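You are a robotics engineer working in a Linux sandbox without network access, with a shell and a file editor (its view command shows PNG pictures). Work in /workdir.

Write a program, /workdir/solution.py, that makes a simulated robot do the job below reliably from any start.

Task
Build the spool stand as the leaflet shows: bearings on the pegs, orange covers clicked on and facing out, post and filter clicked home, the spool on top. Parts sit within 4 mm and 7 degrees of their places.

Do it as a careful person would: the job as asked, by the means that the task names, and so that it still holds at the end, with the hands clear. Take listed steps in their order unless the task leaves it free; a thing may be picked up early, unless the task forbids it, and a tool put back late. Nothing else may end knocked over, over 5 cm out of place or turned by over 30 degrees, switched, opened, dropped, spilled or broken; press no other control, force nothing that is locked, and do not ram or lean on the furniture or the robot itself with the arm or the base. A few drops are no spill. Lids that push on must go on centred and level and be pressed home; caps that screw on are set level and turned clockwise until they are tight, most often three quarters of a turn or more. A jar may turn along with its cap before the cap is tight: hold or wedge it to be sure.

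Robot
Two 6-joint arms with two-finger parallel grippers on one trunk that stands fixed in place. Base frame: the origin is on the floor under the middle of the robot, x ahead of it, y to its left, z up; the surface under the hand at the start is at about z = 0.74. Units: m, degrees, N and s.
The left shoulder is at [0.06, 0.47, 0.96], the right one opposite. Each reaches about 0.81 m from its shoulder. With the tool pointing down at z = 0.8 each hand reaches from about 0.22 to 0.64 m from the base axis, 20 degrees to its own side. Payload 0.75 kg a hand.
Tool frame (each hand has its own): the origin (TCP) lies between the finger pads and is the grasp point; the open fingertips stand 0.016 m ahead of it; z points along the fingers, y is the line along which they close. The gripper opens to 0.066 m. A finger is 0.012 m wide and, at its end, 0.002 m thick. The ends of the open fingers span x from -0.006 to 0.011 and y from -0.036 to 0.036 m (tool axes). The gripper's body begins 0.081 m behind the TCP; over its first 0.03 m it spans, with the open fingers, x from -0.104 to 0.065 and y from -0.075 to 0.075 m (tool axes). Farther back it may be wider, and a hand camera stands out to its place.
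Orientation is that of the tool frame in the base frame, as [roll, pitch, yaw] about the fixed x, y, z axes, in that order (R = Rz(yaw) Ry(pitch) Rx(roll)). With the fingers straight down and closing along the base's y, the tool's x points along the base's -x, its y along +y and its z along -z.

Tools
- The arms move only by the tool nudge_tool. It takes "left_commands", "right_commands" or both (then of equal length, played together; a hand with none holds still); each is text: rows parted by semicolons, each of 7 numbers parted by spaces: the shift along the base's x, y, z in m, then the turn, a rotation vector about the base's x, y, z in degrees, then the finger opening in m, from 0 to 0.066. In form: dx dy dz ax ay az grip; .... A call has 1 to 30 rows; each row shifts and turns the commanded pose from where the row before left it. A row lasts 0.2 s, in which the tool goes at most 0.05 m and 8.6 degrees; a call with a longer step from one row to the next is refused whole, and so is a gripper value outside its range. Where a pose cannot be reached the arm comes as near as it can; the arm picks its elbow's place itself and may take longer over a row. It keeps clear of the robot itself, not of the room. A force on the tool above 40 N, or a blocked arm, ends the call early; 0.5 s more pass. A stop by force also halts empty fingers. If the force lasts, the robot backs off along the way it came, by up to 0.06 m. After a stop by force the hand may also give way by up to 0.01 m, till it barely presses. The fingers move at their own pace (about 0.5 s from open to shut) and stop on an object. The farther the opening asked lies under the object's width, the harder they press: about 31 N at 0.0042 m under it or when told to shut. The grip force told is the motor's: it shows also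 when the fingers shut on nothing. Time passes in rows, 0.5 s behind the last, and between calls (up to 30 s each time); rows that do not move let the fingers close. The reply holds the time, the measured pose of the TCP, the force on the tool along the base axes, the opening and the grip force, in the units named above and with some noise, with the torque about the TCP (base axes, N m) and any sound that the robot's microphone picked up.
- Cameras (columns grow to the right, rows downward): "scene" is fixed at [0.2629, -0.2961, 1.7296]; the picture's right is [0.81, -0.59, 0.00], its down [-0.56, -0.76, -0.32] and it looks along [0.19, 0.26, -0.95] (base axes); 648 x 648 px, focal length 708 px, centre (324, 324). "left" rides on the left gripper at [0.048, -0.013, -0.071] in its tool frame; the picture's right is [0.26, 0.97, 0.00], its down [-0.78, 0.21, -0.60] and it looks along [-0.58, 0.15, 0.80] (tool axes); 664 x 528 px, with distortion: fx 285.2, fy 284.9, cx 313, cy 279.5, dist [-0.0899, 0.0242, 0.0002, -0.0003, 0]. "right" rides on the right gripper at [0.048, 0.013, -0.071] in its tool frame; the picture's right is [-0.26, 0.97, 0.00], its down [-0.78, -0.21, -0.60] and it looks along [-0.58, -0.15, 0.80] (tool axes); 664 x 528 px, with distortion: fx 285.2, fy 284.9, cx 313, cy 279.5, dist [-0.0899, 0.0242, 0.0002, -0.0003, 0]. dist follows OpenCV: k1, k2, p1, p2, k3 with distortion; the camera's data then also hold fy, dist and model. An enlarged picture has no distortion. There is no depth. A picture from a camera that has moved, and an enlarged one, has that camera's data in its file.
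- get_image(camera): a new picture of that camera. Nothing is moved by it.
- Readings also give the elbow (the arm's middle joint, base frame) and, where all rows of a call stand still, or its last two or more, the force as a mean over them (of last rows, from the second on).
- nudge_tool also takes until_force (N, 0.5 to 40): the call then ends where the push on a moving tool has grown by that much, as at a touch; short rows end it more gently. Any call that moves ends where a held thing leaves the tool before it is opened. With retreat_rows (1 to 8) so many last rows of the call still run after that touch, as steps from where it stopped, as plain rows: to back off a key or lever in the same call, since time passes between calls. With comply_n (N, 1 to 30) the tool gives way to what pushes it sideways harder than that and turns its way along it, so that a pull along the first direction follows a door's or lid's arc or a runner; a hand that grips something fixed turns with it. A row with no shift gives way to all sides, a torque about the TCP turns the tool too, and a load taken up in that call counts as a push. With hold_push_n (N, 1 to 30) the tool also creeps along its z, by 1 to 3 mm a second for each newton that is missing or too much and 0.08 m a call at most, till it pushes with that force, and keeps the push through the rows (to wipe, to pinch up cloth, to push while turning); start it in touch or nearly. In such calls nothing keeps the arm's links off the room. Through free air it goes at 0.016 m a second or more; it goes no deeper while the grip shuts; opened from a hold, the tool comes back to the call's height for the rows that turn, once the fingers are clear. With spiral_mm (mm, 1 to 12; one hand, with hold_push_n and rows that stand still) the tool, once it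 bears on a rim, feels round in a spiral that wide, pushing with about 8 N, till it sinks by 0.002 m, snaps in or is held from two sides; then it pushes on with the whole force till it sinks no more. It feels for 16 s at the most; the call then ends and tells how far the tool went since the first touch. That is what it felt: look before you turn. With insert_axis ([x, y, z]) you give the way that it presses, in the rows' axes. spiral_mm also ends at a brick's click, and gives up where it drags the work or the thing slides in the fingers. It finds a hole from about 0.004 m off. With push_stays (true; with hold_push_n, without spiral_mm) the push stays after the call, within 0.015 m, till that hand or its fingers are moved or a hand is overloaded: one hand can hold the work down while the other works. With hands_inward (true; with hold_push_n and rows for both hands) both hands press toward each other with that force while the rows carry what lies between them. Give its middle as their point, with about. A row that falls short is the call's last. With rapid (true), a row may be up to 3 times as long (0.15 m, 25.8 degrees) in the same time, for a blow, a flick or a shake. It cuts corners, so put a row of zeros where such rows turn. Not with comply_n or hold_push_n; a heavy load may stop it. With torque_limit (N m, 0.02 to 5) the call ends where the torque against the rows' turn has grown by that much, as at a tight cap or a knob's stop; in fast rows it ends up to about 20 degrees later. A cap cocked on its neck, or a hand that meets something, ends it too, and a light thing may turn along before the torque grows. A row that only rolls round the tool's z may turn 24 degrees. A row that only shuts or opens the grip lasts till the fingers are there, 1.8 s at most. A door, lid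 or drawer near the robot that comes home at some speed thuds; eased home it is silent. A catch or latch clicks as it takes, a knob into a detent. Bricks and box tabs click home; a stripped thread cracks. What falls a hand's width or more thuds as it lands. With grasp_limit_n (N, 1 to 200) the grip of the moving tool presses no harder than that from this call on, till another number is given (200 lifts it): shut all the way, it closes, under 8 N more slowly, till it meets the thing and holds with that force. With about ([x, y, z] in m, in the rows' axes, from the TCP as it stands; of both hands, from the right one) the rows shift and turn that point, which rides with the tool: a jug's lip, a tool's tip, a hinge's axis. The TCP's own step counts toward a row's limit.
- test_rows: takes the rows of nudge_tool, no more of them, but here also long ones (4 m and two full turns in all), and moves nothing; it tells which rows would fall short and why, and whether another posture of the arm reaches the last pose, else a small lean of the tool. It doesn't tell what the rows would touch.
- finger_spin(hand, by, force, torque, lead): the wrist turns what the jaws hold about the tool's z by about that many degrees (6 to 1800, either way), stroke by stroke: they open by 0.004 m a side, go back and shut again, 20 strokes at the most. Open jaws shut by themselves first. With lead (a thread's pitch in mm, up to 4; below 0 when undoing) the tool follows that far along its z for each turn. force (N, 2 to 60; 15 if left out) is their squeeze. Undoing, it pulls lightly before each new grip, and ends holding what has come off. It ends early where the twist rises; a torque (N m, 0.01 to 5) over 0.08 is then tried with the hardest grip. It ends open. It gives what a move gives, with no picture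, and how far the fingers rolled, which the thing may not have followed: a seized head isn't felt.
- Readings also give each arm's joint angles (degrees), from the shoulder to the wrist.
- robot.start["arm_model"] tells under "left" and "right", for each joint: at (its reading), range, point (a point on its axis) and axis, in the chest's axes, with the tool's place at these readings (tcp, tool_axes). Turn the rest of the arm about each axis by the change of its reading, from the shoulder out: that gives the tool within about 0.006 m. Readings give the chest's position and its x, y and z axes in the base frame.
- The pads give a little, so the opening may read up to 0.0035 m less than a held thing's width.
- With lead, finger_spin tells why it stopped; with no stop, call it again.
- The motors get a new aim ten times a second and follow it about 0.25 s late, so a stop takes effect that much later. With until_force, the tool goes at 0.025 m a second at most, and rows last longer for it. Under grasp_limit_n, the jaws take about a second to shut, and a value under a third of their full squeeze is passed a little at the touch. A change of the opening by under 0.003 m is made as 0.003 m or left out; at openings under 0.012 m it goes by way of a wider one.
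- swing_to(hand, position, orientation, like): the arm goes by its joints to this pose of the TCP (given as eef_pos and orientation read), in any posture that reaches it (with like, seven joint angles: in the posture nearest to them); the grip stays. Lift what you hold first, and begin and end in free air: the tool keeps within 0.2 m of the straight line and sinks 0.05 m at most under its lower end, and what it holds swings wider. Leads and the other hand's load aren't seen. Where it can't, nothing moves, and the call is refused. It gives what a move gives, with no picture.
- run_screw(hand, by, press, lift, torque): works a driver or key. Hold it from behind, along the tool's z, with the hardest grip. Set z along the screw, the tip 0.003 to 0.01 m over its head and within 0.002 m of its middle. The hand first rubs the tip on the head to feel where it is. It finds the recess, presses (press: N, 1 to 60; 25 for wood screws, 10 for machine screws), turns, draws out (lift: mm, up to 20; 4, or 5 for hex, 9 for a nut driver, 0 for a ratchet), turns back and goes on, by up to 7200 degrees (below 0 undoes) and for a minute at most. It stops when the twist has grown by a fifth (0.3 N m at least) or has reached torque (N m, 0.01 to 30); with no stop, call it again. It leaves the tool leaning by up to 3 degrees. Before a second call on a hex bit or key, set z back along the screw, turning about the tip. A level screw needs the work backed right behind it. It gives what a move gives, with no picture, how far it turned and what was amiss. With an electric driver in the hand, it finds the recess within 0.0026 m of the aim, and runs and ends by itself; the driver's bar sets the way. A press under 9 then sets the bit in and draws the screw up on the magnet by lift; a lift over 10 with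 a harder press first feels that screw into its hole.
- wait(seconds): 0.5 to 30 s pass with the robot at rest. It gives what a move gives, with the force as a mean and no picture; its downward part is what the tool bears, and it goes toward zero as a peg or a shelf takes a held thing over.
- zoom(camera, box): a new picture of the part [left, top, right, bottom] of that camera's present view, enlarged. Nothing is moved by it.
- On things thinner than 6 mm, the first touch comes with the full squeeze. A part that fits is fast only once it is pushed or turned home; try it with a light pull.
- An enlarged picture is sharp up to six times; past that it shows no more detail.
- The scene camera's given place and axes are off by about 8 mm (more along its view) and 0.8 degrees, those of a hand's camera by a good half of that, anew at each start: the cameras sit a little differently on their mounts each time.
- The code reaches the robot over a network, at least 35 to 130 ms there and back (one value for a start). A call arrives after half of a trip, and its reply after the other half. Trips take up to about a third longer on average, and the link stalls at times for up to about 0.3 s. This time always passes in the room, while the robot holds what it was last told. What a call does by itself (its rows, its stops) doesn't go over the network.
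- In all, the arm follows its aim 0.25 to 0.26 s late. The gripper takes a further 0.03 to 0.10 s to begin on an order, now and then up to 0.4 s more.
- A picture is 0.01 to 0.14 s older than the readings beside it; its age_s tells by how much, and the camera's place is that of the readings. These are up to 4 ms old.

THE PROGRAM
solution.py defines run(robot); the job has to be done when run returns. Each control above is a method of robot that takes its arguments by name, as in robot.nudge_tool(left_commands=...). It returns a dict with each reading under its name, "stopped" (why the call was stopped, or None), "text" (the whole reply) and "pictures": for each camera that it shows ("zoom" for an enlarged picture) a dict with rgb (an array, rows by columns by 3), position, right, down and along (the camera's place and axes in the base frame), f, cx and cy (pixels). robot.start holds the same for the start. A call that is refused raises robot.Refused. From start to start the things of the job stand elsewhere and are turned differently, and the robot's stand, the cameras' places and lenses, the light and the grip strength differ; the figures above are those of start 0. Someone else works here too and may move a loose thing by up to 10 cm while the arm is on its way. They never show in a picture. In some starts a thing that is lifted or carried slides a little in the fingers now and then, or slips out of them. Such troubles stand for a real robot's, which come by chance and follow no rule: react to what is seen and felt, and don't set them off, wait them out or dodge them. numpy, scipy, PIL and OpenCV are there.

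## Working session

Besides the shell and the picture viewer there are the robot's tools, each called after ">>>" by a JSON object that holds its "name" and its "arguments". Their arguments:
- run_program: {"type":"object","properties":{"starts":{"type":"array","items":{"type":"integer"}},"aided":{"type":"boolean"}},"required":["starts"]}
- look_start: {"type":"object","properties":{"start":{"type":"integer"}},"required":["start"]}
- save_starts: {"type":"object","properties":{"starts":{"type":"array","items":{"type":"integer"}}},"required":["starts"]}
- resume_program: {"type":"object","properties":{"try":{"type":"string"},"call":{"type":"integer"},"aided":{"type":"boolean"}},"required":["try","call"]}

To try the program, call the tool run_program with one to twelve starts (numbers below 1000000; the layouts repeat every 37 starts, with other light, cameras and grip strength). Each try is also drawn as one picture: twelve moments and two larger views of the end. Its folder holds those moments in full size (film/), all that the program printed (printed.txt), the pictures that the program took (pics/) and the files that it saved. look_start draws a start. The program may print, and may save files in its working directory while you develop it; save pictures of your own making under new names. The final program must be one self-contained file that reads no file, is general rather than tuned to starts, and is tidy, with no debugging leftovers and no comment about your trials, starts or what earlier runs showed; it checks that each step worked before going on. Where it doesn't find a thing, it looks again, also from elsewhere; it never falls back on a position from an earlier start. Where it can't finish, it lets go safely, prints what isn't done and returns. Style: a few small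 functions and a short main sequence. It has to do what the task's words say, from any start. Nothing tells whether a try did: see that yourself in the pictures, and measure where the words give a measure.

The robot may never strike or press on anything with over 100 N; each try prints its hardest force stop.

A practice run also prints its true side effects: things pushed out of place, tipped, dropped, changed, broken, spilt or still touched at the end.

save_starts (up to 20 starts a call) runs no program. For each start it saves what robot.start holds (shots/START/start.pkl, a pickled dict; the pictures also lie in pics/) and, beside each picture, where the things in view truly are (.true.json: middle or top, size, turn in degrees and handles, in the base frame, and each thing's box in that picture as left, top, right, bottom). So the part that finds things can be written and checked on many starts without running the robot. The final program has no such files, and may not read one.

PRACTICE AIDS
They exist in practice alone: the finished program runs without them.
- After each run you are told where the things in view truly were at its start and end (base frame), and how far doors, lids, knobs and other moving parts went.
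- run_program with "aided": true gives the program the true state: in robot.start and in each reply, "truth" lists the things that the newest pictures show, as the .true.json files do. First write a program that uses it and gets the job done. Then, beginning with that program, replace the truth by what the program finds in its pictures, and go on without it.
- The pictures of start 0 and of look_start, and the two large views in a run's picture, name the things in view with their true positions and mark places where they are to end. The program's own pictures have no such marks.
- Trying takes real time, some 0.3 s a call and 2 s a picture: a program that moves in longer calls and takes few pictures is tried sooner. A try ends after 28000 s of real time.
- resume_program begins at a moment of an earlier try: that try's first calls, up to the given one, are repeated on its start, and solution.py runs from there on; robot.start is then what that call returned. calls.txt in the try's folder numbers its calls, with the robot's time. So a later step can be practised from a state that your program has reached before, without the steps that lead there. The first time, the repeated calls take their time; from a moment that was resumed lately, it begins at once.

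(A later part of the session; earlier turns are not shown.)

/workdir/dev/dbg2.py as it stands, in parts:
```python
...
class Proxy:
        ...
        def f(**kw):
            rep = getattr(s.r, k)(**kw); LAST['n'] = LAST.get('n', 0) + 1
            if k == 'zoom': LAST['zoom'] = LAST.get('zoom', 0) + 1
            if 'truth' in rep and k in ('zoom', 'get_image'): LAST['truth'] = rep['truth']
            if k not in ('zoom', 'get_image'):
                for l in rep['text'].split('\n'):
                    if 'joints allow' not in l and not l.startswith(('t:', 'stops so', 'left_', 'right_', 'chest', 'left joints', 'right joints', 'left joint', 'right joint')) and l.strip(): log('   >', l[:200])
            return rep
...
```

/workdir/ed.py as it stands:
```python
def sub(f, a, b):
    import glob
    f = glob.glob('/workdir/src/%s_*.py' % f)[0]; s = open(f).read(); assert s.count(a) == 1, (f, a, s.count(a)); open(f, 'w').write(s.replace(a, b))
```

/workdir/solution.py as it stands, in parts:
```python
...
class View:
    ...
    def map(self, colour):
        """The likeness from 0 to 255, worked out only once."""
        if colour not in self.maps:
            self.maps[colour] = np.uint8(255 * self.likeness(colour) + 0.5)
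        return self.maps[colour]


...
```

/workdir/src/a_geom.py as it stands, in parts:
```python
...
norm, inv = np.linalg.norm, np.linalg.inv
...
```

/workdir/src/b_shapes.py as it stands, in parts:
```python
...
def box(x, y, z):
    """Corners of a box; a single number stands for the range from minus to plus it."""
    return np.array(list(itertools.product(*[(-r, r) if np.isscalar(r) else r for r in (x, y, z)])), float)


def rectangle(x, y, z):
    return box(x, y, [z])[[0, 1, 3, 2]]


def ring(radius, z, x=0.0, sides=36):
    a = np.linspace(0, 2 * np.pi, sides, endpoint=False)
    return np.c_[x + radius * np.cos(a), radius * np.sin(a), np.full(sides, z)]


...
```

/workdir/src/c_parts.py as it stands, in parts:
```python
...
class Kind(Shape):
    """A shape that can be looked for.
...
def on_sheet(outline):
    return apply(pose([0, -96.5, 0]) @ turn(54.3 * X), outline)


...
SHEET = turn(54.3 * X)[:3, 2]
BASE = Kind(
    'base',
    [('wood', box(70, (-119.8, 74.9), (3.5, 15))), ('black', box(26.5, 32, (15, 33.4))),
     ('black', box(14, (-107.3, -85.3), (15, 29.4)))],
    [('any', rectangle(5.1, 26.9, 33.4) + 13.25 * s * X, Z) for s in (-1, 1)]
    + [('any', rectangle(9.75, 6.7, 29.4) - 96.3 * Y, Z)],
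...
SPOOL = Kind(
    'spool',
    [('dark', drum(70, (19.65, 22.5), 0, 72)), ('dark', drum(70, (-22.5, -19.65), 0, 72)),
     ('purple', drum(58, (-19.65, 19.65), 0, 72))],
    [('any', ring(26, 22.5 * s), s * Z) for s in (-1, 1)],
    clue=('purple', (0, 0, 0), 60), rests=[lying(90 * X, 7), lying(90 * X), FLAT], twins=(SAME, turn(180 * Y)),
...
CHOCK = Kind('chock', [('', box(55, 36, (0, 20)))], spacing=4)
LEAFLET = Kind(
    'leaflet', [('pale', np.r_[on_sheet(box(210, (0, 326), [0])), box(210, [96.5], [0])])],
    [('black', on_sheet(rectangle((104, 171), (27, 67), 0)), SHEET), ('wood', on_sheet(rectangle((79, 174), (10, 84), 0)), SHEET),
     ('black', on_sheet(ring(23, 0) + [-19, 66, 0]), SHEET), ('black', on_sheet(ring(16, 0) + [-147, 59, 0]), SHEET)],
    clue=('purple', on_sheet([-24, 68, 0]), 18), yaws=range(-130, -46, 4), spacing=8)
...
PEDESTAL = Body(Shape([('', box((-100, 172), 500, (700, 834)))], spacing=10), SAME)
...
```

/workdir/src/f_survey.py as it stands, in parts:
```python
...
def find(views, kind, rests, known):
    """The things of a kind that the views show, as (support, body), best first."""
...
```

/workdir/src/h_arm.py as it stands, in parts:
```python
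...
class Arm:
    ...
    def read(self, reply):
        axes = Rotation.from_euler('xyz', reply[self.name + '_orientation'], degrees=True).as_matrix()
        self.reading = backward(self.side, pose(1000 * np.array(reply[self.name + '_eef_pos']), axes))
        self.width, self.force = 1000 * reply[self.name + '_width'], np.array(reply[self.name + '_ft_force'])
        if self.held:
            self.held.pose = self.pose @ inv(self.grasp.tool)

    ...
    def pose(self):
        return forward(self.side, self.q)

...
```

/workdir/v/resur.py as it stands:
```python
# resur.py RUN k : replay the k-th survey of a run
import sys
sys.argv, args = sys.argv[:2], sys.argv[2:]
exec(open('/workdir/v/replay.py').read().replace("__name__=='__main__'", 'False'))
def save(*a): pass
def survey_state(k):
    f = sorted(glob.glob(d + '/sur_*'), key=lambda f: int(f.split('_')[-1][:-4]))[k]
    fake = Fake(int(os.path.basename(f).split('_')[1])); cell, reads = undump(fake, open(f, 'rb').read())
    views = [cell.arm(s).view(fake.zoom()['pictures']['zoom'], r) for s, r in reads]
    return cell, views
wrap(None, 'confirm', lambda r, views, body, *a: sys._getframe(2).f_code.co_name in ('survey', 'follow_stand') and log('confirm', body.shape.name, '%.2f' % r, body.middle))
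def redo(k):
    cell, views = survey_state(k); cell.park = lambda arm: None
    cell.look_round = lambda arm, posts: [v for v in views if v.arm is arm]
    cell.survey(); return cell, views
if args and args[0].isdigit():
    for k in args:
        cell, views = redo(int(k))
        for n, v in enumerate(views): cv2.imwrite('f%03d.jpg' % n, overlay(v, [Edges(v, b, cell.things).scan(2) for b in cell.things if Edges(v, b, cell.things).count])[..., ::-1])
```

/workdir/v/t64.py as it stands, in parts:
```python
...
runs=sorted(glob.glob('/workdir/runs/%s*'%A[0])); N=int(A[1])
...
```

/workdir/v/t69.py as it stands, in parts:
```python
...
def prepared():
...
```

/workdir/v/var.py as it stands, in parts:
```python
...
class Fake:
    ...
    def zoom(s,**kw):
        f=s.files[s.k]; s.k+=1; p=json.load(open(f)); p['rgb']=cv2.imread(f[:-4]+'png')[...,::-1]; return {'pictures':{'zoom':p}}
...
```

```bash
cd /workdir && cat v/t69.py; echo -----; cat v/t70.py; echo -----; cat v/t67.py; ls runs | tail -30; df -h . | tail -1
```

```text
import sys
B=sys.argv[1:]; sys.argv=['x',B[0],'-1']
exec(open('/workdir/v/t64.py').read())
import io
def prepared():
    cell,shots=fresh(); f='/workdir/v/cal_%s.pkl'%d[-12:]
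    if not os.path.exists(f):
        for arm in cell.arms: arm.learn_camera(shots[arm.side])
        views=[arm.view(*s) for arm in cell.arms for s in shots[arm.side]]; calibrate(cell.arms,views)
        pickle.dump(([(a.tint,a.mount,a.offsets) for a in cell.arms],[v.pose for v in views]),open(f,'wb'))
    A_,P_=pickle.load(open(f,'rb'))
    for a,x in zip(cell.arms,A_): a.tint,a.mount,a.offsets=x
    views=[arm.view(*s) for arm in cell.arms for s in shots[arm.side]]
    for v,p in zip(views,P_): v.pose=p
    last=undump(None,open(sorted(glob.glob(d+'/state_survey_*'),key=lambda f:int(f.split('_')[-1][:-4]))[d.endswith('171')],'rb').read())
    return cell,views,last.things
if len(B)>1:
  for d in runs[int(B[1])::2]:
    if not glob.glob(d+'/pics/*zoom.png'): continue
    LOG=io.StringIO(); cell,views,things=prepared()
    P=next(b for b in things if b.shape is HOLDER).pose[:3,3]; known=[b for b in things if b.shape not in (HOLDER,POST)]+[PEDESTAL]; out=[]
    for clue in [('grey',(0,0,15),56),('bright',(0,0,50),34)]:
        HELD_POST.clue=clue; t=time.process_time()
        per=[max([0]+[support([e],e.body) for e in sightings(v,HELD_POST,(g for g in patches(v,HELD_POST,HELD_POST.rests,known) if norm(g[0][:3,3]-P)<70),ON_TABLE,known) if norm(e.body.pose[:3,3]-P)<5]) for v in views]
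        r=find(views,HELD_POST,HELD_POST.rests,known)
        out+=['|',clue[0],' '.join('%2.0f'%(100*p) for p in per if p),'=>',*['%.2f%s'%(s,'*'*int(norm(b.pose[:3,3]-P)<5)) for s,b in r[:2]],'%.0fs'%(time.process_time()-t)]
    print(d[-12:],*out,flush=True)
-----
import sys
C=sys.argv[1:]; sys.argv=['x',C[0]]
exec(open('/workdir/v/t69.py').read())
d=runs[0]; cell,views,things=prepared(); L=next(b for b in things if b.shape is LEAFLET)
es=fit_all(views,L,things)
for e in es: print(e.view.arm.name,e.count,e.whole,e.border.sum(),e.found(False))
es=sorted(es,key=lambda e:-e.count)[:4]
ims=[overlay(e.view,[e]) for e in es]
cv2.imwrite('a.png',np.vstack([np.hstack(ims[:2]),np.hstack(ims[2:4])])[...,::-1])
-----
# replay first surveys with newly learnt cameras; compare find scores with the logged ones
import sys
B=sys.argv[1:]; sys.argv=['x',B[0],'-1']
exec(open('/workdir/v/t64.py').read())
import io
def look_closer(self, views, body): return max((Edges(view, body, self.things) for view in views), key=lambda e: e.scale * (e.count / (e.whole + 1)) ** 2).view
Cell.look_closer=look_closer
def digest(text):
    out=[]
    for l in text.split('SURVEY')[0].split('\n'):
        m=re.search(r'find (\w+)',l)
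        if m:
            n={'frame':2,'cover':2,'bearing':4}.get(m[1],1); s=re.findall(r'(\d\.\d\d)\[',l)+['0.00']*5
            out.append('%s %s/%s'%(m[1][:3],s[n-1][2:],s[n][2:]))
    return ' '.join(out)
for d in runs[int(B[1])::2]:
    if not glob.glob(d+'/pics/*zoom.png'): continue
    cell,shots=fresh(); LOG=io.StringIO()
    for arm in cell.arms: arm.learn_camera(shots[arm.side])
    cell.park=lambda arm: None
    cell.look_round=lambda arm,posts: [arm.view(*s) for s in shots[arm.side]]
    cell.survey()
    print(d[-12:],'old',digest(open(d+'/log.txt').read()),'\n             new',digest(LOG.getvalue()),[k.name for k in STOCK if cell.missing(k)],flush=True)
054_start163
054_start165
055_start150
055_start152
055_start154
055_start156
055_start158
055_start160
055_start162
056_start168
056_start169
056_start170
056_start171
056_start172
056_start173
056_start174
057_start185
057_start187
057_start189
057_start191
057_start193
057_start208
057_start210
058_start171
058_start187
058_start189
058_start192
058_start194
058_start196
058_start199
/dev/vda        252G   11G   71G  13% /
```

```bash
cd /workdir && cat v/t64.py | head -40; ls v/cal_* | wc -l; ls v/cal_*
```

```text
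# relearn the cameras from stored first surveys, with perturbed nominal mounts
import sys,glob
A=sys.argv[1:]
runs=sorted(glob.glob('/workdir/runs/%s*'%A[0])); N=int(A[1])
sys.argv=['x','056_start171']
exec(open('/workdir/v/resur.py').read())
def show(*a): pass
def fresh(k=0):
    f = sorted(glob.glob(d + '/sur_*'), key=lambda f: int(f.split('_')[-1][:-4]))[k]
    fake = Fake(int(os.path.basename(f).split('_')[1])); cell, reads = undump(fake, open(f, 'rb').read())
    shots={1:[],-1:[]}
    for s,r in reads: shots[s].append((fake.zoom()['pictures']['zoom'], r))
    for arm in cell.arms:
        q,r=shots[arm.side][0]; arm.old=arm.mount
        arm.mount=arm.nominal=inv(forward(arm.side,r))@facing(q['along'],q['down'],1000*np.array(q['position'])); arm.tint=np.ones(3)
    return cell,shots
def share(arm,shots):
    own=Body(fingers(66),SAME); vs=[View(p,arm.tint,arm.mount,inv(arm.mount),fingers(66)) for p,_ in shots]
    return support([Edges(v,own).scan(1) for v in vs],own)
if N>=0:
  rng=np.random.default_rng(0)
  for d in runs:
    if not glob.glob(d+'/pics/*zoom.png'): continue
    cell,shots=fresh(); out=[]
    for arm in cell.arms:
        arm.learn_camera(shots[arm.side]); good=arm.mount; bad=[]
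        out+=['| %.2f'%share(arm,shots[arm.side]), gap(arm.nominal,good)[:3], gap(arm.old,good)[:3]]
        for k in range(N):
            e=rng.normal(size=3)*[3.5,3,8]; arm.mount=pose(e)@good; arm.learn_camera(shots[arm.side])
            if norm(gap(good,arm.mount)[:3])>2.5: bad.append('%s->%s %.2f'%(e.round(),gap(good,arm.mount)[:3].round(),share(arm,shots[arm.side])))
        out+=bad
    print(d[-12:],*out,flush=True)
24
v/cal_053_start149.pkl
v/cal_053_start151.pkl
v/cal_054_start153.pkl
v/cal_054_start155.pkl
v/cal_054_start157.pkl
v/cal_054_start159.pkl
v/cal_054_start161.pkl
v/cal_054_start163.pkl
v/cal_054_start165.pkl
v/cal_055_start150.pkl
v/cal_055_start152.pkl
v/cal_055_start154.pkl
v/cal_055_start156.pkl
v/cal_055_start158.pkl
v/cal_055_start160.pkl
v/cal_055_start162.pkl
v/cal_056_start168.pkl
v/cal_056_start169.pkl
v/cal_056_start170.pkl
v/cal_056_start171.pkl
v/cal_056_start172.pkl
v/cal_056_start173.pkl
v/cal_056_start174.pkl
v/cal_058_start192.pkl
```

```bash
cd /workdir && cat > v/t71.py <<'EOF'
import sys
C=sys.argv[1:]; sys.argv=['x',C[0]]
exec(open('/workdir/v/t69.py').read())
def leaflet(mark):
    return Kind(
    'leaflet', [('pale', np.r_[on_sheet(box(210, (0, 326), [0])), box(210, [96.5], [0])])],
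    [(mark, on_sheet(rectangle((104, 171), (27, 67), 0)), SHEET), ('wood', on_sheet(rectangle((79, 174), (10, 84), 0)), SHEET),
     (mark, on_sheet(ring(23, 0) + [-19, 66, 0]), SHEET), (mark, on_sheet(ring(16, 0) + [-147, 59, 0]), SHEET)],
    clue=('purple', on_sheet([-24, 68, 0]), 18), yaws=range(-130, -46, 4), spacing=8)
K={m:leaflet(m) for m in ('black','dark')}
for d in runs[int(C[1])::2]:
    if not glob.glob(d+'/pics/*zoom.png') or not glob.glob(d+'/state_survey_*'): continue
    LOG=io.StringIO()
    try: cell,views,things=prepared()
    except Exception as e: print(d[-12:],'skip',repr(e)); continue
    L=next((b for b in things if b.shape is LEAFLET),None); known=[b for b in things if b.shape in (BASE,SPOOL,CHOCK)]+[PEDESTAL]; out=[]
    for m,k in K.items():
        r=find(views,k,k.rests,known)
        out+=['|',m,*['%.2f(%.0f)'%(s,norm(b.pose[:3,3]-L.pose[:3,3])) for s,b in r[:2]]]
    print(d[-12:],*out,flush=True)
EOF
cd v; export OMP_NUM_THREADS=1 OPENBLAS_NUM_THREADS=1; (timeout 550 python3 t71.py '05[5-8]' 0 > o0.txt 2>&1 & timeout 550 python3 t71.py '05[5-8]' 1 > o1.txt 2>&1; wait); sort o0.txt o1.txt
```

```text
055_start150 | black 0.54(0) 0.25(141) | dark 0.61(1) 0.28(130)
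055_start152 | black 0.58(5) 0.31(119) | dark 0.63(5) 0.32(119)
055_start154 | black 0.56(2) 0.25(116) | dark 0.64(2) 0.26(116)
055_start156 | black 0.59(0) 0.29(124) | dark 0.66(0) 0.30(124)
055_start158 | black 0.58(1) 0.23(110) | dark 0.65(1) 0.28(119)
055_start160 | black 0.57(1) 0.29(131) | dark 0.63(1) 0.30(131)
055_start162 | black 0.56(0) 0.25(134) | dark 0.59(7)
056_start168 | black 0.49(0) 0.24(16) | dark 0.55(0) 0.23(132)
056_start169 | black 0.49(0) | dark 0.56(1) 0.18(162)
056_start170 | black 0.53(2) 0.22(123) | dark 0.61(0) 0.28(124)
056_start171 | black 0.60(2) | dark 0.69(2)
056_start172 | black 0.52(1) 0.29(118) | dark 0.59(0) 0.30(122)
056_start173 | black 0.53(1) 0.17(160) | dark 0.58(1) 0.50(16)
056_start174 | black 0.54(9) 0.33(18) | dark 0.59(0) 0.39(17)
057_start185 | black 0.57(0) 0.28(125) | dark 0.62(0) 0.29(129)
057_start187 | black 0.52(0) 0.27(130) | dark 0.61(2) 0.28(130)
057_start189 | black 0.54(0) 0.27(128) | dark 0.61(0) 0.29(131)
057_start191 | black 0.60(0) 0.29(123) | dark 0.65(8) 0.27(111)
057_start193 | black 0.56(0) 0.23(125) | dark 0.63(0) 0.35(18)
057_start208 | black 0.60(0) 0.56(16) | dark 0.65(0) 0.62(17)
057_start210 | black 0.55(0) 0.21(160) | dark 0.60(2) 0.22(172)
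058_start171 | black 0.58(0) 0.23(133) | dark 0.67(0) 0.32(132)
058_start187 | black 0.52(0) 0.28(130) | dark 0.61(1) 0.30(130)
058_start189 | black 0.56(0) 0.28(122) | dark 0.62(1) 0.29(126)
058_start192 | black 0.41(0) 0.24(122) | dark 0.47(1)
058_start194 | black 0.52(0) 0.21(127) | dark 0.57(0) 0.30(128)
058_start196 | black 0.55(0) 0.22(114) | dark 0.63(0) 0.23(118)
058_start199 | black 0.56(0) 0.19(139) | dark 0.62(0) 0.17(133)
```

```bash
cd /workdir && cat > _e.py <<'EOF'
from ed import sub
sub('c', """[('black', on_sheet(rectangle((104, 171), (27, 67), 0)), SHEET),""", """[('dark', on_sheet(rectangle((104, 171), (27, 67), 0)), SHEET),""")
sub('c', """('black', on_sheet(ring(23, 0) + [-19, 66, 0]), SHEET), ('black', on_sheet(ring(16, 0)""", """('dark', on_sheet(ring(23, 0) + [-19, 66, 0]), SHEET), ('dark', on_sheet(ring(16, 0)""")
sub('a', """import contextlib
""", '''"""Build the spool stand in the leaflet's order: frames, bearings and covers, post, filter, spool.

The parts are found by fitting their outlines to the hand cameras' pictures. One hand feeds each part into its seat
while the other watches; every step is checked by sight, sound or finger opening, and tried again if it has failed.
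"""
import contextlib
''')
EOF
python3 _e.py && cat src/*.py > solution.py && python3 -c "
import solution, ast
src=open('solution.py').read()
print(len(src.splitlines()), 'lines; longest', max(map(len,src.splitlines())))
t=ast.parse(src)
names=[n.name for n in ast.walk(t) if isinstance(n,(ast.FunctionDef,ast.ClassDef))]+[x.id for n in t.body if isinstance(n,ast.Assign) for tg in n.targets for x in ast.walk(tg) if isinstance(x,ast.Name)]
import re
print('unused:',[n for n in set(names) if len(re.findall(r'\b%s\b'%n,src))<2])
" && grep -n "open(\|imwrite\|pickle\|truth\|print(" solution.py; head -20 solution.py; cp -r src old/src_i8
```

```text
1800 lines; longest 147
unused: ['run']
1776:            print(f'Trying again: {trouble}.')
1800:    print(f'Not done: {", ".join(left)}.' if left else 'The spool stand is built.')
"""Build the spool stand in the leaflet's order: frames, bearings and covers, post, filter, spool.

The parts are found by fitting their outlines to the hand cameras' pictures. One hand feeds each part into its seat
while the other watches; every step is checked by sight, sound or finger opening, and tried again if it has failed.
"""
import contextlib
import copy
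import functools
import itertools

import cv2
import numpy as np
from scipy.optimize import least_squares
from scipy.spatial import ConvexHull
from scipy.spatial.transform import Rotation

# ---------------------------------------------------------------- geometry
# Lengths are in mm and angles in degrees; a pose is a 4 x 4 matrix.

X, Y, Z = np.eye(3)
```

>>> {"name": "run_program", "arguments": {"starts": [27,28,29,30,31]}}

```text
start 27: the program ran to its end; ended at 1383 s after 970 calls; force stops 0; side effects: none; picture: runs/059_start27/film.png
truly, at the start (base frame, m): stand base middle [0.458, -0.165, 0.756], turned -90.0 degrees; roller frame middle [0.408, 0.0, 0.75], turned 109.0 degrees; ball bearing middle [0.521, 0.198, 0.755], turned -87.0 degrees; ball bearing middle [0.524, 0.146, 0.755], turned -87.0 degrees; roller frame middle [0.403, 0.159, 0.75], turned 115.0 degrees; ball bearing middle [0.527, 0.094, 0.755], turned -87.0 degrees; ball bearing middle [0.53, 0.042, 0.755], turned -87.0 degrees; small spool middle [0.477, -0.374, 0.817], turned 25.0 degrees; frame cover middle [0.308, -0.062, 0.744], turned -91.0 degrees; frame cover middle [0.64, 0.217, 0.744], turned 36.0 degrees; guide post middle [0.303, -0.193, 0.78], turned -88.0 degrees; dust filter middle [0.512, -0.277, 0.751], turned 75.0 degrees; post holder middle [0.303, -0.193, 0.749], turned -88.0 degrees; bearing rack middle [0.526, 0.12, 0.748], turned -87.0 degrees; spool chock middle [0.477, -0.374, 0.75], turned -65.0 degrees; red tape gun middle [0.464, 0.499, 0.769], turned 10.0 degrees
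truly, at the end (base frame, m): stand base middle [0.459, -0.167, 0.756], turned -91.0 degrees; roller frame middle [0.482, -0.146, 0.779], turned 179.0 degrees; ball bearing middle [0.441, -0.189, 0.789], turned -3.0 degrees; ball bearing middle [0.521, -0.19, 0.789], turned 1.0 degrees; roller frame middle [0.481, -0.188, 0.779], turned -1.0 degrees; ball bearing middle [0.522, -0.146, 0.789], turned 2.0 degrees; ball bearing middle [0.442, -0.144, 0.789], turned -2.0 degrees; small spool middle [0.481, -0.167, 0.859], turned 114.0 degrees; frame cover middle [0.481, -0.198, 0.788], turned 179.0 degrees; frame cover middle [0.482, -0.136, 0.788], turned 179.0 degrees; guide post middle [0.385, -0.166, 0.79], turned -90.0 degrees; dust filter middle [0.385, -0.166, 0.831], turned 90.0 degrees; spool chock middle [0.477, -0.374, 0.75], turned -65.0 degrees; red tape gun middle [0.464, 0.499, 0.769], turned 10.0 degrees; post holder middle [0.303, -0.193, 0.749], turned -88.0 degrees; brown carton right bottom flap middle [0.338, 0.705, 0.744], turned to -0.0 degrees (shut 90.0, open 0.0)
truly, parts that move: brown carton right bottom flap turns from 90 (shut) to 0 (open) degrees: -0 at the start, -0 to -0 on the way, -0 at the end
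The spool stand is built.

start 28: the program ran to its end; ended at 1772 s after 1136 calls; force stops 0; side effects: none; picture: runs/059_start28/film.png
truly, at the start (base frame, m): stand base middle [0.445, -0.234, 0.756], turned -93.0 degrees; roller frame middle [0.417, -0.072, 0.75], turned -82.0 degrees; ball bearing middle [0.521, 0.038, 0.755], turned -83.0 degrees; ball bearing middle [0.527, -0.014, 0.755], turned -83.0 degrees; roller frame middle [0.438, 0.154, 0.75], turned -35.0 degrees; ball bearing middle [0.533, -0.065, 0.755], turned -83.0 degrees; ball bearing middle [0.54, -0.117, 0.755], turned -83.0 degrees; small spool middle [0.512, -0.503, 0.817], turned -17.0 degrees; frame cover middle [0.641, -0.061, 0.744], turned -92.0 degrees; frame cover middle [0.342, -0.039, 0.744], turned 76.0 degrees; guide post middle [0.387, -0.423, 0.78], turned -88.0 degrees; dust filter middle [0.603, -0.412, 0.751], turned -172.0 degrees; post holder middle [0.387, -0.423, 0.749], turned -88.0 degrees; bearing rack middle [0.53, -0.04, 0.748], turned -83.0 degrees; spool chock middle [0.511, -0.503, 0.75], turned -107.0 degrees
truly, at the end (base frame, m): stand base middle [0.447, -0.232, 0.756], turned -92.0 degrees; roller frame middle [0.471, -0.213, 0.779], turned 178.0 degrees; ball bearing middle [0.511, -0.212, 0.789], turned -5.0 degrees; ball bearing middle [0.431, -0.21, 0.789], turned 171.0 degrees; roller frame middle [0.469, -0.254, 0.779], turned -2.0 degrees; ball bearing middle [0.509, -0.257, 0.789], turned 176.0 degrees; small spool middle [0.47, -0.232, 0.859], turned -166.0 degrees; frame cover middle [0.471, -0.202, 0.788], turned -2.0 degrees; frame cover middle [0.469, -0.264, 0.788], turned 178.0 degrees; guide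 post middle [0.374, -0.23, 0.79], turned -93.0 degrees; dust filter middle [0.374, -0.23, 0.831], turned -93.0 degrees; post holder middle [0.387, -0.424, 0.749], turned -88.0 degrees; red tape gun middle [0.464, 0.399, 0.769], turned 10.0 degrees; brown carton right bottom flap middle [0.338, 0.605, 0.744], turned to -0.0 degrees (shut 90.0, open 0.0); brown carton back bottom flap middle [0.334, 0.635, 0.751], turned to 0.0 degrees (shut 90.0, open 0.0); brown carton right wall middle [0.42, 0.605, 0.744], turned to 2.0 degrees (shut 90.0, open 0.0)
truly, parts that move: brown carton right bottom flap turns from 90 (shut) to 0 (open) degrees: -0 at the start, -0 to -0 on the way, -0 at the end; brown carton back bottom flap turns from 90 (shut) to 0 (open) degrees: 0 at the start, 0 to 0 on the way, 0 at the end; brown carton right wall turns from 90 (shut) to 0 (open) degrees: 2 at the start, 2 to 2 on the way, 2 at the end; brown carton back wall turns from 90 (shut) to 0 (open) degrees: 178 at the start, 178 to 178 on the way, 178 at the end; brown carton right top flap turns from 90 (shut) to 0 (open) degrees: -0 at the start, -0 to -0 on the way, -0 at the end
Trying again: the cover had to be dragged within reach first.
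Trying again: the right arm fell short: stopped in row 5 (right hand): the held thing left the tool; the commanded pose is now the measured one.
Trying again: the right arm fell short: stopped in row 5 (right hand): the held thing left the tool; the commanded pose is now the measured one.
The spool stand is built.

start 29: the program ran to its end; ended at 1772 s after 1135 calls; force stops 0; side effects: none; picture: runs/059_start29/film.png
truly, at the start (base frame, m): stand base middle [0.408, -0.232, 0.756], turned -99.0 degrees; roller frame middle [0.475, -0.101, 0.75], turned 1.0 degrees; ball bearing middle [0.49, 0.125, 0.755], turned -90.0 degrees; ball bearing middle [0.49, 0.073, 0.755], turned -90.0 degrees; roller frame middle [0.517, 0.254, 0.75], turned -74.0 degrees; small spool middle [0.554, -0.416, 0.817], turned 32.0 degrees; frame cover middle [0.287, -0.07, 0.744], turned -93.0 degrees; frame cover middle [0.389, 0.124, 0.744], turned 96.0 degrees; guide post middle [0.293, -0.366, 0.78], turned -71.0 degrees; dust filter middle [0.585, -0.274, 0.751], turned -46.0 degrees; bearing rack middle [0.49, 0.047, 0.748], turned -90.0 degrees; post holder middle [0.293, -0.366, 0.749], turned -71.0 degrees; red tape gun middle [0.414, 0.449, 0.769], turned 10.0 degrees
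truly, at the end (base frame, m): stand base middle [0.408, -0.232, 0.756], turned -99.0 degrees; roller frame middle [0.434, -0.215, 0.779], turned 171.0 degrees; ball bearing middle [0.387, -0.251, 0.789], turned -22.0 degrees; ball bearing middle [0.466, -0.264, 0.789], turned -12.0 degrees; roller frame middle [0.427, -0.256, 0.779], turned -9.0 degrees; ball bearing middle [0.473, -0.22, 0.789], turned -13.0 degrees; ball bearing middle [0.395, -0.207, 0.789], turned -12.0 degrees; small spool middle [0.43, -0.236, 0.859], turned 131.0 degrees; frame cover middle [0.426, -0.266, 0.788], turned -9.0 degrees; frame cover middle [0.435, -0.205, 0.789], turned 171.0 degrees; guide post middle [0.336, -0.22, 0.79], turned -99.0 degrees; dust filter middle [0.336, -0.22, 0.831], turned -99.0 degrees; post holder middle [0.293, -0.366, 0.749], turned -71.0 degrees; red tape gun middle [0.414, 0.449, 0.769], turned 10.0 degrees; spool chock middle [0.554, -0.416, 0.75], turned -58.0 degrees; brown carton right bottom flap middle [0.287, 0.655, 0.744], turned to -0.0 degrees (shut 90.0, open 0.0)
truly, parts that move: brown carton right bottom flap turns from 90 (shut) to 0 (open) degrees: -0 at the start, -0 to -0 on the way, -0 at the end; brown carton right wall turns from 90 (shut) to 0 (open) degrees: 2 at the start, 2 to 2 on the way, 2 at the end; brown carton back bottom flap turns from 90 (shut) to 0 (open) degrees: 0 at the start, 0 to 0 on the way, 0 at the end; brown carton back wall turns from 90 (shut) to 0 (open) degrees: 178 at the start, 178 to 178 on the way, 178 at the end; brown carton right top flap turns from 90 (shut) to 0 (open) degrees: -0 at the start, -0 to -0 on the way, -0 at the end; brown carton back top flap turns from 90 (shut) to 0 (open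) degrees: 0 at the start, 0 to 0 on the way, 0 at the end
Trying again: the frame is not where it was.
Trying again: the filter is not where it was.
The spool stand is built.

start 30: the program ran to its end; ended at 2131 s after 1146 calls; force stops 0; side effects: none; picture: runs/059_start30/film.png
truly, at the start (base frame, m): stand base middle [0.402, -0.228, 0.756], turned -85.0 degrees; roller frame middle [0.592, -0.097, 0.75], turned 101.0 degrees; ball bearing middle [0.499, 0.02, 0.755], turned -128.0 degrees; ball bearing middle [0.467, -0.021, 0.755], turned -128.0 degrees; roller frame middle [0.486, 0.106, 0.75], turned 164.0 degrees; ball bearing middle [0.435, -0.062, 0.755], turned -128.0 degrees; ball bearing middle [0.404, -0.104, 0.755], turned -128.0 degrees; small spool middle [0.499, -0.38, 0.817], turned -9.0 degrees; frame cover middle [0.289, -0.057, 0.744], turned -152.0 degrees; frame cover middle [0.4, 0.257, 0.744], turned -103.0 degrees; guide post middle [0.312, -0.358, 0.78], turned -117.0 degrees; dust filter middle [0.362, -0.513, 0.751], turned -130.0 degrees; post holder middle [0.312, -0.358, 0.749], turned -117.0 degrees; bearing rack middle [0.451, -0.042, 0.748], turned -128.0 degrees; spool chock middle [0.499, -0.38, 0.75], turned -99.0 degrees; leaflet middle [0.768, -0.225, 0.873], turned -83.0 degrees
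truly, at the end (base frame, m): stand base middle [0.401, -0.231, 0.756], turned -84.0 degrees; roller frame middle [0.421, -0.208, 0.779], turned -174.0 degrees; ball bearing middle [0.38, -0.2, 0.788], turned 13.0 degrees; ball bearing middle [0.461, -0.203, 0.789], turned 4.0 degrees; roller frame middle [0.425, -0.249, 0.779], turned 6.0 degrees; ball bearing middle [0.386, -0.255, 0.789], turned 7.0 degrees; small spool middle [0.499, -0.38, 0.817], turned -9.0 degrees; frame cover middle [0.426, -0.26, 0.788], turned 6.0 degrees; frame cover middle [0.4, 0.257, 0.744], turned -103.0 degrees; guide post middle [0.312, -0.358, 0.78], turned -117.0 degrees; dust filter middle [0.362, -0.513, 0.751], turned -130.0 degrees; post holder middle [0.312, -0.358, 0.749], turned -117.0 degrees; red tape gun middle [0.414, 0.449, 0.769], turned 10.0 degrees; spool chock middle [0.499, -0.38, 0.75], turned -99.0 degrees; brown carton right bottom flap middle [0.288, 0.655, 0.744], turned to -0.0 degrees (shut 90.0, open 0.0); brown carton right wall middle [0.37, 0.655, 0.744], turned to 2.0 degrees (shut 90.0, open 0.0)
truly, parts that move: brown carton right bottom flap turns from 90 (shut) to 0 (open) degrees: -0 at the start, -0 to -0 on the way, -0 at the end; brown carton right wall turns from 90 (shut) to 0 (open) degrees: 2 at the start, 2 to 2 on the way, 2 at the end; brown carton back top flap turns from 90 (shut) to 0 (open) degrees: 0 at the start, 0 to 0 on the way, 0 at the end; brown carton right top flap turns from 90 (shut) to 0 (open) degrees: -0 at the start, -0 to -0 on the way, -0 at the end; brown carton back bottom flap turns from 90 (shut) to 0 (open) degrees: 0 at the start, 0 to 0 on the way, 0 at the end
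Trying again: the bearing is not where it should be.
Trying again: a bearing is not in sight.
Trying again: the bearing is not where it was.
Trying again: the bearing is not where it was.
Trying again: the bearing is not where it was.
Trying again: a bearing is not in sight.
Trying again: the bearing is not where it was.
Trying again: the bearing is not where it was.
Trying again: a bearing is not in sight.
Trying again: the bearing is not where it was.
Not done: bearing, cover, post, filter, spool.

start 31: the program ran to its end; ended at 1586 s after 1051 calls; force stops 0; side effects: none; picture: runs/059_start31/film.png
truly, at the start (base frame, m): stand base middle [0.351, -0.157, 0.756], turned -163.0 degrees; roller frame middle [0.568, -0.291, 0.75], turned -71.0 degrees; ball bearing middle [0.566, 0.028, 0.755], turned -111.0 degrees; ball bearing middle [0.547, -0.021, 0.755], turned -111.0 degrees; roller frame middle [0.516, 0.196, 0.75], turned 4.0 degrees; ball bearing middle [0.528, -0.069, 0.755], turned -111.0 degrees; ball bearing middle [0.509, -0.117, 0.755], turned -111.0 degrees; small spool middle [0.528, -0.418, 0.817], turned -2.0 degrees; frame cover middle [0.272, -0.366, 0.744], turned 63.0 degrees; frame cover middle [0.352, 0.174, 0.744], turned -58.0 degrees; guide post middle [0.389, -0.41, 0.78], turned -110.0 degrees; dust filter middle [0.428, -0.509, 0.751], turned 108.0 degrees; post holder middle [0.389, -0.41, 0.749], turned -110.0 degrees; spool chock middle [0.528, -0.418, 0.75], turned -92.0 degrees; bearing rack middle [0.537, -0.045, 0.748], turned -111.0 degrees; leaflet middle [0.771, -0.247, 0.873], turned -92.0 degrees
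truly, at the end (base frame, m): stand base middle [0.349, -0.159, 0.756], turned -164.0 degrees; roller frame middle [0.375, -0.175, 0.779], turned 106.0 degrees; ball bearing middle [0.365, -0.136, 0.789], turned -73.0 degrees; ball bearing middle [0.388, -0.213, 0.789], turned 108.0 degrees; roller frame middle [0.335, -0.186, 0.779], turned -74.0 degrees; ball bearing middle [0.345, -0.225, 0.789], turned 110.0 degrees; ball bearing middle [0.323, -0.148, 0.789], turned -71.0 degrees; small spool middle [0.355, -0.181, 0.859], turned 107.0 degrees; frame cover middle [0.385, -0.172, 0.788], turned -74.0 degrees; frame cover middle [0.325, -0.189, 0.788], turned 106.0 degrees; guide post middle [0.329, -0.088, 0.79], turned -164.0 degrees; dust filter middle [0.329, -0.088, 0.831], turned -164.0 degrees; post holder middle [0.39, -0.41, 0.749], turned -110.0 degrees; red tape gun middle [0.414, 0.449, 0.769], turned 10.0 degrees; spool chock middle [0.528, -0.418, 0.75], turned -92.0 degrees; brown carton right bottom flap middle [0.288, 0.655, 0.744], turned to -0.0 degrees (shut 90.0, open 0.0)
truly, parts that move: brown carton right bottom flap turns from 90 (shut) to 0 (open) degrees: -0 at the start, -0 to -0 on the way, -0 at the end; brown carton right wall turns from 90 (shut) to 0 (open) degrees: 2 at the start, 2 to 2 on the way, 2 at the end
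The spool stand is built.
```

View /workdir/runs/059_start30/film.png

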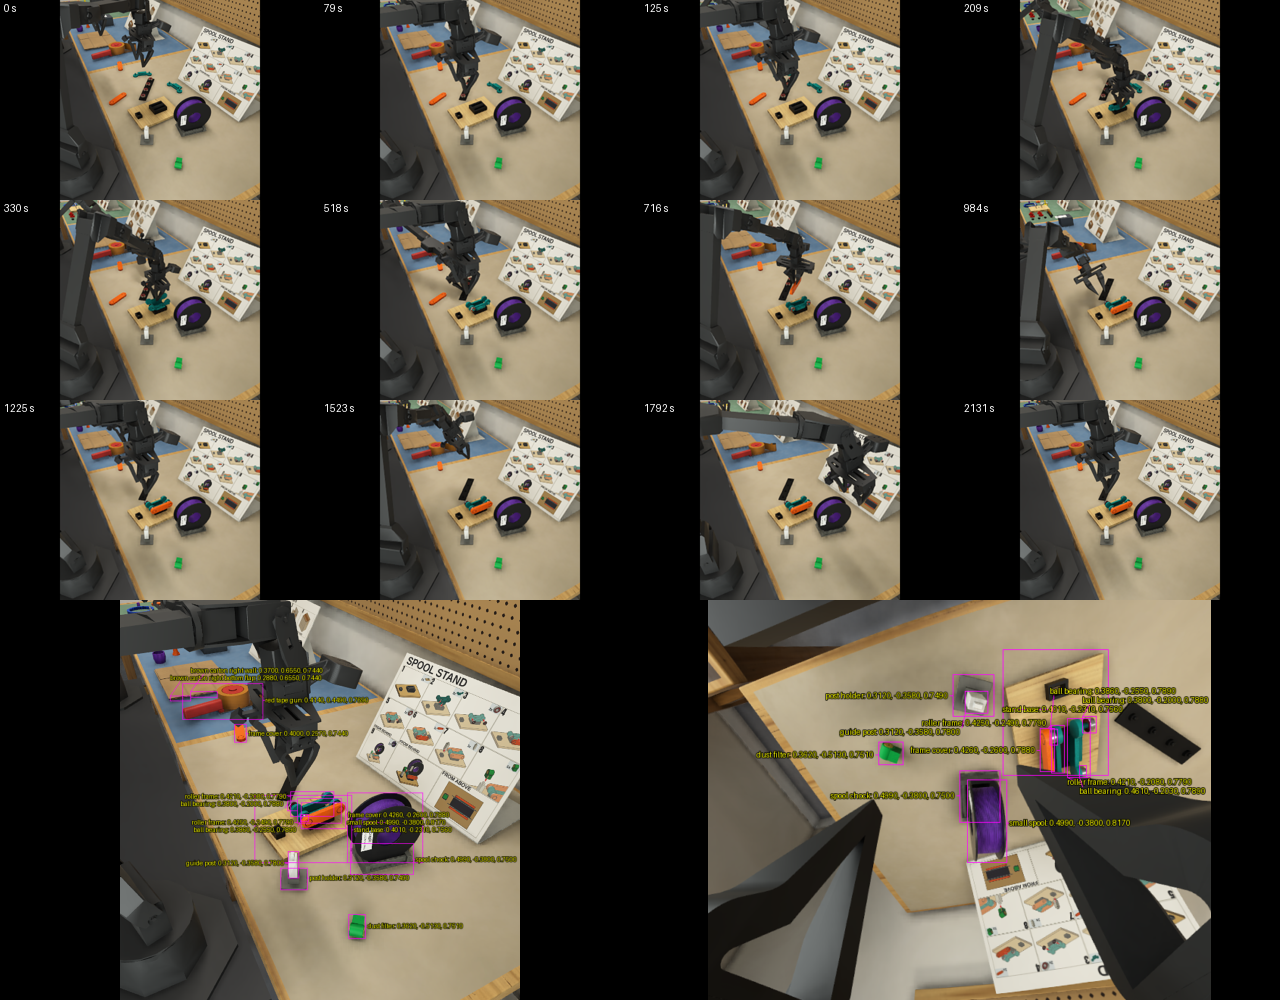

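```bash
cd /workdir && ls runs/059_start30 runs/059_start30/film; ls runs/059_start30/pics | wc -l; ls runs/059_start30/pics | head; head -20 runs/059_start30/calls.txt | cut -c1-200; cat mk.sh; cat dev/m14.py
```

```text
runs/059_start30:
calls.txt
film
film.png
pics
printed.txt
solution.py

runs/059_start30/film:
00_0s.png
01_79s.png
02_125s.png
03_209s.png
04_330s.png
05_518s.png
06_716s.png
07_984s.png
08_1225s.png
09_1523s.png
10_1792s.png
11_2131s.png
876
000_left.json
000_left.png
000_right.json
000_right.png
000_scene.json
000_scene.png
005_zoom.json
005_zoom.png
007_zoom.json
007_zoom.png
1 4.0 s nudge_tool
2 6.8 s nudge_tool
3 9.8 s nudge_tool
4 9.9 s zoom
5 11.7 s nudge_tool
6 11.8 s zoom
7 14.6 s nudge_tool
8 14.7 s zoom
9 17.3 s nudge_tool
10 17.4 s zoom
11 19.4 s nudge_tool
12 19.5 s zoom
13 21.6 s nudge_tool
14 24.6 s nudge_tool
15 24.7 s zoom
16 26.7 s nudge_tool
17 26.8 s zoom
18 29.6 s nudge_tool
19 29.6 s zoom
20 32.3 s nudge_tool
#!/bin/bash
# mk.sh experiment.py [state.pkl]
cd /workdir; cat src/*.py dev/dbg2.py dev/$1 > solution.py
if [ -n "$2" ]; then python3 - "$2" >> solution.py <<'EOP'
import sys,base64
print('\nSTATE=%r\nSTATE_N=%s'%(base64.b64encode(open(sys.argv[1],'rb').read()).decode(),sys.argv[1][:-4].split('_')[-1]))
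EOP
else echo -e "\nSTATE=None" >> solution.py; fi
python3 -c "import ast;ast.parse(open('solution.py').read())"
MAXT[0] = 14
```

```bash
cd /workdir && awk '$2>980 && $2<1130' runs/059_start30/calls.txt | awk '{printf "%s:%s:%s ", $1,$2,substr($4,1,1)} END{print ""}'; cat dev/dbg2.py
```

```text
656:980.6:n 657:980.7:z 658:980.8:z 659:982.9:n 660:984.5:n 661:984.6:z 662:984.7:z 663:986.8:n 664:988.0:n 665:989.5:n 666:990.7:n 667:991.9:n 668:993.9:n 669:1000.7:n 670:1006.1:n 671:1010.7:n 672:1013.8:n 673:1013.9:z 674:1015.8:n 675:1015.8:z 676:1018.6:n 677:1018.7:z 678:1021.4:n 679:1021.4:z 680:1023.5:n 681:1023.5:z 682:1025.2:n 683:1028.2:n 684:1028.3:z 685:1030.3:n 686:1030.4:z 687:1033.2:n 688:1033.3:z 689:1036.1:n 690:1036.2:z 691:1038.2:n 692:1038.3:z 693:1039.9:n 694:1043.8:n 695:1045.0:n 696:1047.0:n 697:1048.2:n 698:1049.4:n 699:1051.4:n 700:1053.0:n 701:1054.6:n 702:1057.6:n 703:1057.7:z 704:1059.5:n 705:1059.6:z 706:1062.4:n 707:1062.5:z 708:1065.1:n 709:1065.2:z 710:1067.3:n 711:1067.4:z 712:1073.2:n 713:1073.3:z 714:1076.8:n 715:1076.8:z 716:1080.4:n 717:1080.5:z 718:1082.9:n 719:1083.0:z 720:1085.6:n 721:1088.7:n 722:1088.8:z 723:1090.6:n 724:1090.7:z 725:1093.7:n 726:1093.7:z 727:1096.6:n 728:1096.7:z 729:1098.7:n 730:1098.7:z 731:1104.4:n 732:1104.5:z 733:1107.9:n 734:1108.0:z 735:1111.4:n 736:1111.5:z 737:1113.9:n 738:1114.0:z 739:1116.6:n 740:1127.1:n 741:1127.2:z 

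# ---- development harness
import pickle, io, time, base64, traceback, sys
cv2.setNumThreads(1); np.set_printoptions(suppress=True, precision=1, linewidth=220)
LOG = open('log.txt', 'w'); T0 = time.process_time(); NPIC = [0]; G = globals(); LAST = {}
def log(*a): print('%4d %5.0f' % (LAST.get('n', 0), time.process_time() - T0), *a, file=LOG, flush=True)
STAND = PEDESTAL
class Proxy:
    def __init__(s, r): s.r = r; s.start = r.start; s.Refused = r.Refused
    def __getattr__(s, k):
        def f(**kw):
            rep = getattr(s.r, k)(**kw); LAST['n'] = LAST.get('n', 0) + 1
            if k == 'zoom': LAST['zoom'] = LAST.get('zoom', 0) + 1
            if 'truth' in rep and k in ('zoom', 'get_image'): LAST['truth'] = rep['truth']
            if k not in ('zoom', 'get_image'):
                for l in rep['text'].split('\n'):
                    if 'joints allow' not in l and not l.startswith(('t:', 'stops so', 'left_', 'right_', 'chest', 'left joints', 'right joints', 'left joint', 'right joint')) and l.strip(): log('   >', l[:200])
            return rep
        return f
def overlay(view, edges):
    im = np.ascontiguousarray((np.clip(view.rgb * .62, 0, 1) ** .7 * 255).astype(np.uint8))
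    for e in edges:
        if e.view is not view or not e.count: continue
        world, off, w, _ = e.match(0.3)
        for u, k in zip(view.project(world)[0], w):
            cv2.circle(im, tuple(int(round(a * 16)) for a in np.clip(u, -999, 9999)), 14, (255, 0, 255) if k > .4 else (0, 0, 255), -1, cv2.LINE_AA, 4)
    return im
def show(edges, groups, what):
    NPIC[0] += 1; name = 'f%03d' % NPIC[0]; views = list(dict.fromkeys(e.view for e in edges))[:2]
    if views:
        ims = [overlay(v, edges) for v in views]; h = max(i.shape[0] for i in ims)
        cv2.imwrite(name + '.jpg', np.hstack([np.pad(i, ((0, h - len(i)), (0, 0), (0, 0))) for i in ims])[..., ::-1], [1, 88])
    log('  fit', name, what, ' '.join('%s %.2f' % (getattr(b.shape, 'name', 'fing')[:3], support(edges, b)) for b in dict.fromkeys(e.body for e in edges)),
        *['%s%s' % ('+'.join(getattr(m, 'arm', None) and m.arm.name[0].upper() or getattr(m.shape, 'name', 'f')[:3] for m in g.members[:1]), str(g.total).replace('  ', ' ')) for g in groups if abs(g.total).max() > .8])
_fit = fit
def fit(views, bodies, groups, reach, others=()):
    edges = _fit(views, bodies, groups, reach, others); caller = sys._getframe(1).f_code.co_name
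    if caller in ('observe', 'fitted'): show(edges, groups, '')
    return edges
_observe = Cell.observe
def observe(cell, *a):
    if not LAST.get('replay'): dump((cell, a), 'obs_%03d_%d_%d.pkl' % (NPIC[0] + 1, LAST.get('zoom', 0), LAST['n']))
    r = _observe(cell, *a)
    if 'truth' in LAST: pickle.dump((LAST['truth'], [(e.side, e.reading, e.offsets, e.usual_offsets) for e in a[0]], cell.base.part.pose), open('true_%03d.pkl' % NPIC[0], 'wb'))
    return r
Cell.observe = observe
MOVES = open('moves.txt', 'w'); _send = Arm.send
def send(s, aims, *a, **k):
    before = s.reading; r = _send(s, aims, *a, **k)
    print(s.side, int(bool(s.held) and s.held.shape is SPOOL), *np.r_[before, s.aim, s.reading, s.force].round(3), file=MOVES, flush=True); return r
Arm.send = send
def wrap(owner, name, after=None):
    f = getattr(owner, name) if owner else G[name]
    def g(*a, **k):
        r = f(*a, **k)
        after(r, *a)
        return r
    setattr(owner, name, g) if owner else G.__setitem__(name, g)
wrap(Arm, 'travel', lambda r, s, goal: log(' travel', s.name, goal[:3, 3], 'miss', gap(goal, s.pose), 'q', s.q.round()))
wrap(Arm, 'slide', lambda r, s, goal, *a: log(' slide', s.name, goal[:3, 3], 'miss', gap(goal, s.pose), 'F', s.force))
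wrap(Arm, 'settle', lambda r, s, goal, tol, tries=8, spot=SAME, *a: log(' settle', s.name, r, 'miss', gap(goal, s.pose @ spot), 'F', s.force))
wrap(Arm, 'grip', lambda r, s, o: log(' grip', s.name, o, '%.1f' % s.width, 'F', s.force))
def gdesc(g): return 'None' if g is None else 'at %s z %s y %s w %.0f tw %s' % (g.tool[:3, 3], g.tool[:3, 2], g.tool[:3, 1], g.width, g.twist)
wrap(None, 'route', lambda r, h, c, seat, *a: log("route", seat.kind.name, '%.1f' % r[0], *([r[1][0], gdesc(r[1][1]), '=>', gdesc(r[1][2])] if r[1] else [])))
wrap(None, 'check_hold', lambda r, arm: log('  hold', arm.name, gdesc(arm.grasp)))
wrap(None, 'calibrate', lambda r, arms, v: log('offsets', *[a.offsets for a in arms]))
wrap(None, 'gauge', lambda r, arm, seat, part, reach: log('MISS', gap(seat.at, inv(seat.on.part.pose) @ part.pose), 'tilt %.0f %.0f' % (angle(part.pose[:3, 2], Z), angle(seat.on.part.pose[:3, 2], Z))))
def idx(seat): return CELL[0].seats.index(seat)
CELL = []
wrap(None, 'fetch', lambda r, cell, seat: save(cell, 'held%d' % idx(seat)))
wrap(None, 'start_in', lambda r, arm, seat: save(arm.cell, 'in%d' % idx(seat)))
wrap(None, 'mount', lambda r, cell, seat: (log('DONE', idx(seat), seat.kind.name), save(cell, 'done%d' % idx(seat))))
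def after_survey(r, cell, *a):
    log('SURVEY', *['%s%s' % (b.shape.name[:4], b.middle.round()) for b in cell.things if b not in cell.stand()[1:]]); save(cell, 'survey')
wrap(Cell, 'survey', after_survey)
wrap(None, 'find', lambda r, views, kind, rests, known: log('  find', kind.name, len(rests), *['%.2f%s' % (s, b.middle.round()) for s, b in r[:6]]))
wrap(None, 'set_down', lambda r, arm: log('SET DOWN', arm.name))
_round = Cell.look_round
def look_round(cell, arm, posts):
    views = _round(cell, arm, posts); LAST['views'] = views if arm.side < 0 else LAST['views'] + views
    if arm.side > 0: dump((cell, [(v.arm.side, v.reading) for v in LAST['views']]), 'sur_%d_%d.pkl' % (LAST['zoom'] - len(LAST['views']), LAST['n']))
    return views
Cell.look_round = look_round
MAXT = [99]
def _init(s, m):
    Exception.__init__(s, m); log('TROUBLE', m, '<', sys._getframe(1).f_code.co_name, '<', sys._getframe(2).f_code.co_name); tru(); MAXT[0] -= 1
    if MAXT[0] == 0: save(CELL[0], 'stop'); snap(CELL[0], None); raise RuntimeError('dev stop')
Trouble.__init__ = _init
_Cell = Cell.__init__
def _cell(s, robot):
    if STATE: s.__dict__.update(load(robot).__dict__); [setattr(a, 'cell', s) for a in s.arms]
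    else: _Cell(s, robot)
    CELL.append(s)
Cell.__init__ = _cell
experiment = run
def tru(names=None):
    for t in LAST.get('truth', []):
        if names is None or any(n in t['name'] for n in names): log('   T', t['name'], np.array(t['centre']) * 1e3, t.get('yaw'), t.get('tilt'), t.get('foot_top_z'))
class Pk(pickle.Pickler):
    def persistent_id(s, o):
        if isinstance(o, Proxy): return 'ROBOT'
        if isinstance(o, (Shape, type)) or o is PEDESTAL: return next((k for k, v in G.items() if v is o), None)
def dump(what, name):
    b = io.BytesIO(); Pk(b).dump(what); open(name, 'wb').write(b.getvalue())
def save(cell, tag): dump(cell, 'state_%s_%d.pkl' % (tag, LAST['n']))
def undump(robot, data):
    class Up(pickle.Unpickler):
        def persistent_load(s, k): return robot if k == 'ROBOT' else G[k]
    r = Up(io.BytesIO(data)).load(); c = r[0] if isinstance(r, tuple) else r
    if not hasattr(c, 'neighbour'): c.neighbour = Body(NEIGHBOUR, pose(-110 * Y) @ c.fixed[-1].pose if len(c.fixed) > 1 else SAME)
    for a in c.arms:
        if not hasattr(a, 'tint'): a.tint, a.camera_known = a.table_colour, True
    return r
def load(robot):
    cell = undump(robot, base64.b64decode(STATE)); LAST['n'] = STATE_N
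    if isinstance(cell, tuple): cell = cell[0]
    cell.__dict__.setdefault('snaps', 0)
    for a in cell.arms:
        if not hasattr(a, 'doubt'): a.doubt, a.usual_offsets, a.aim = 1., a.offsets, a.aim - a.sag - sag(a.side, a.q)
    for a, b in zip(cell.seats, leaflet_steps(cell.base)): a.__dict__.update({k: v for k, v in b.__dict__.items() if k not in ('on', 'part', 'done') and not (k in ('tried', 'drags') and k in a.__dict__)}, done=a.__dict__.get('done', bool(a.part)))
    return cell
def run(robot):
    robot = Proxy(robot)
    try: experiment(robot)
    except Exception as e: log('dev stop' if 'dev stop' in str(e) else traceback.format_exc()); print(repr(e))
def snap(cell, points, names=None):
    ims = [overlay(a.look(points), []) for a in cell.arms]; tru(names); h = max(i.shape[0] for i in ims)
    NPIC[0] += 1; log('  snap f%03d' % NPIC[0])
    cv2.imwrite('f%03d.jpg' % NPIC[0], np.hstack([np.pad(i, ((0, h - len(i)), (0, 0), (0, 0))) for i in ims])[..., ::-1], [1, 88])
wrap(Arm, 'bear_down', lambda r, s, goal, spot, force: log(' bear', force, 'miss', gap(goal, s.pose), 'F', s.force))

wrap(None, 'recognise', lambda r, close, views, body, known, *a: (log('  recognise', body.shape.name, body.middle.round(), '-> %.2f' % r[0], r[1].middle.round(), 'up', r[1].pose[2, :3], 'x', r[1].pose[:2, 0]), Edges(close, r[1], known).count and show([Edges(close, r[1], known).scan(1)], [], 'close')))
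_drag = drag
def drag(cell, part): log('DRAG', part.middle); _drag(cell, part)
```

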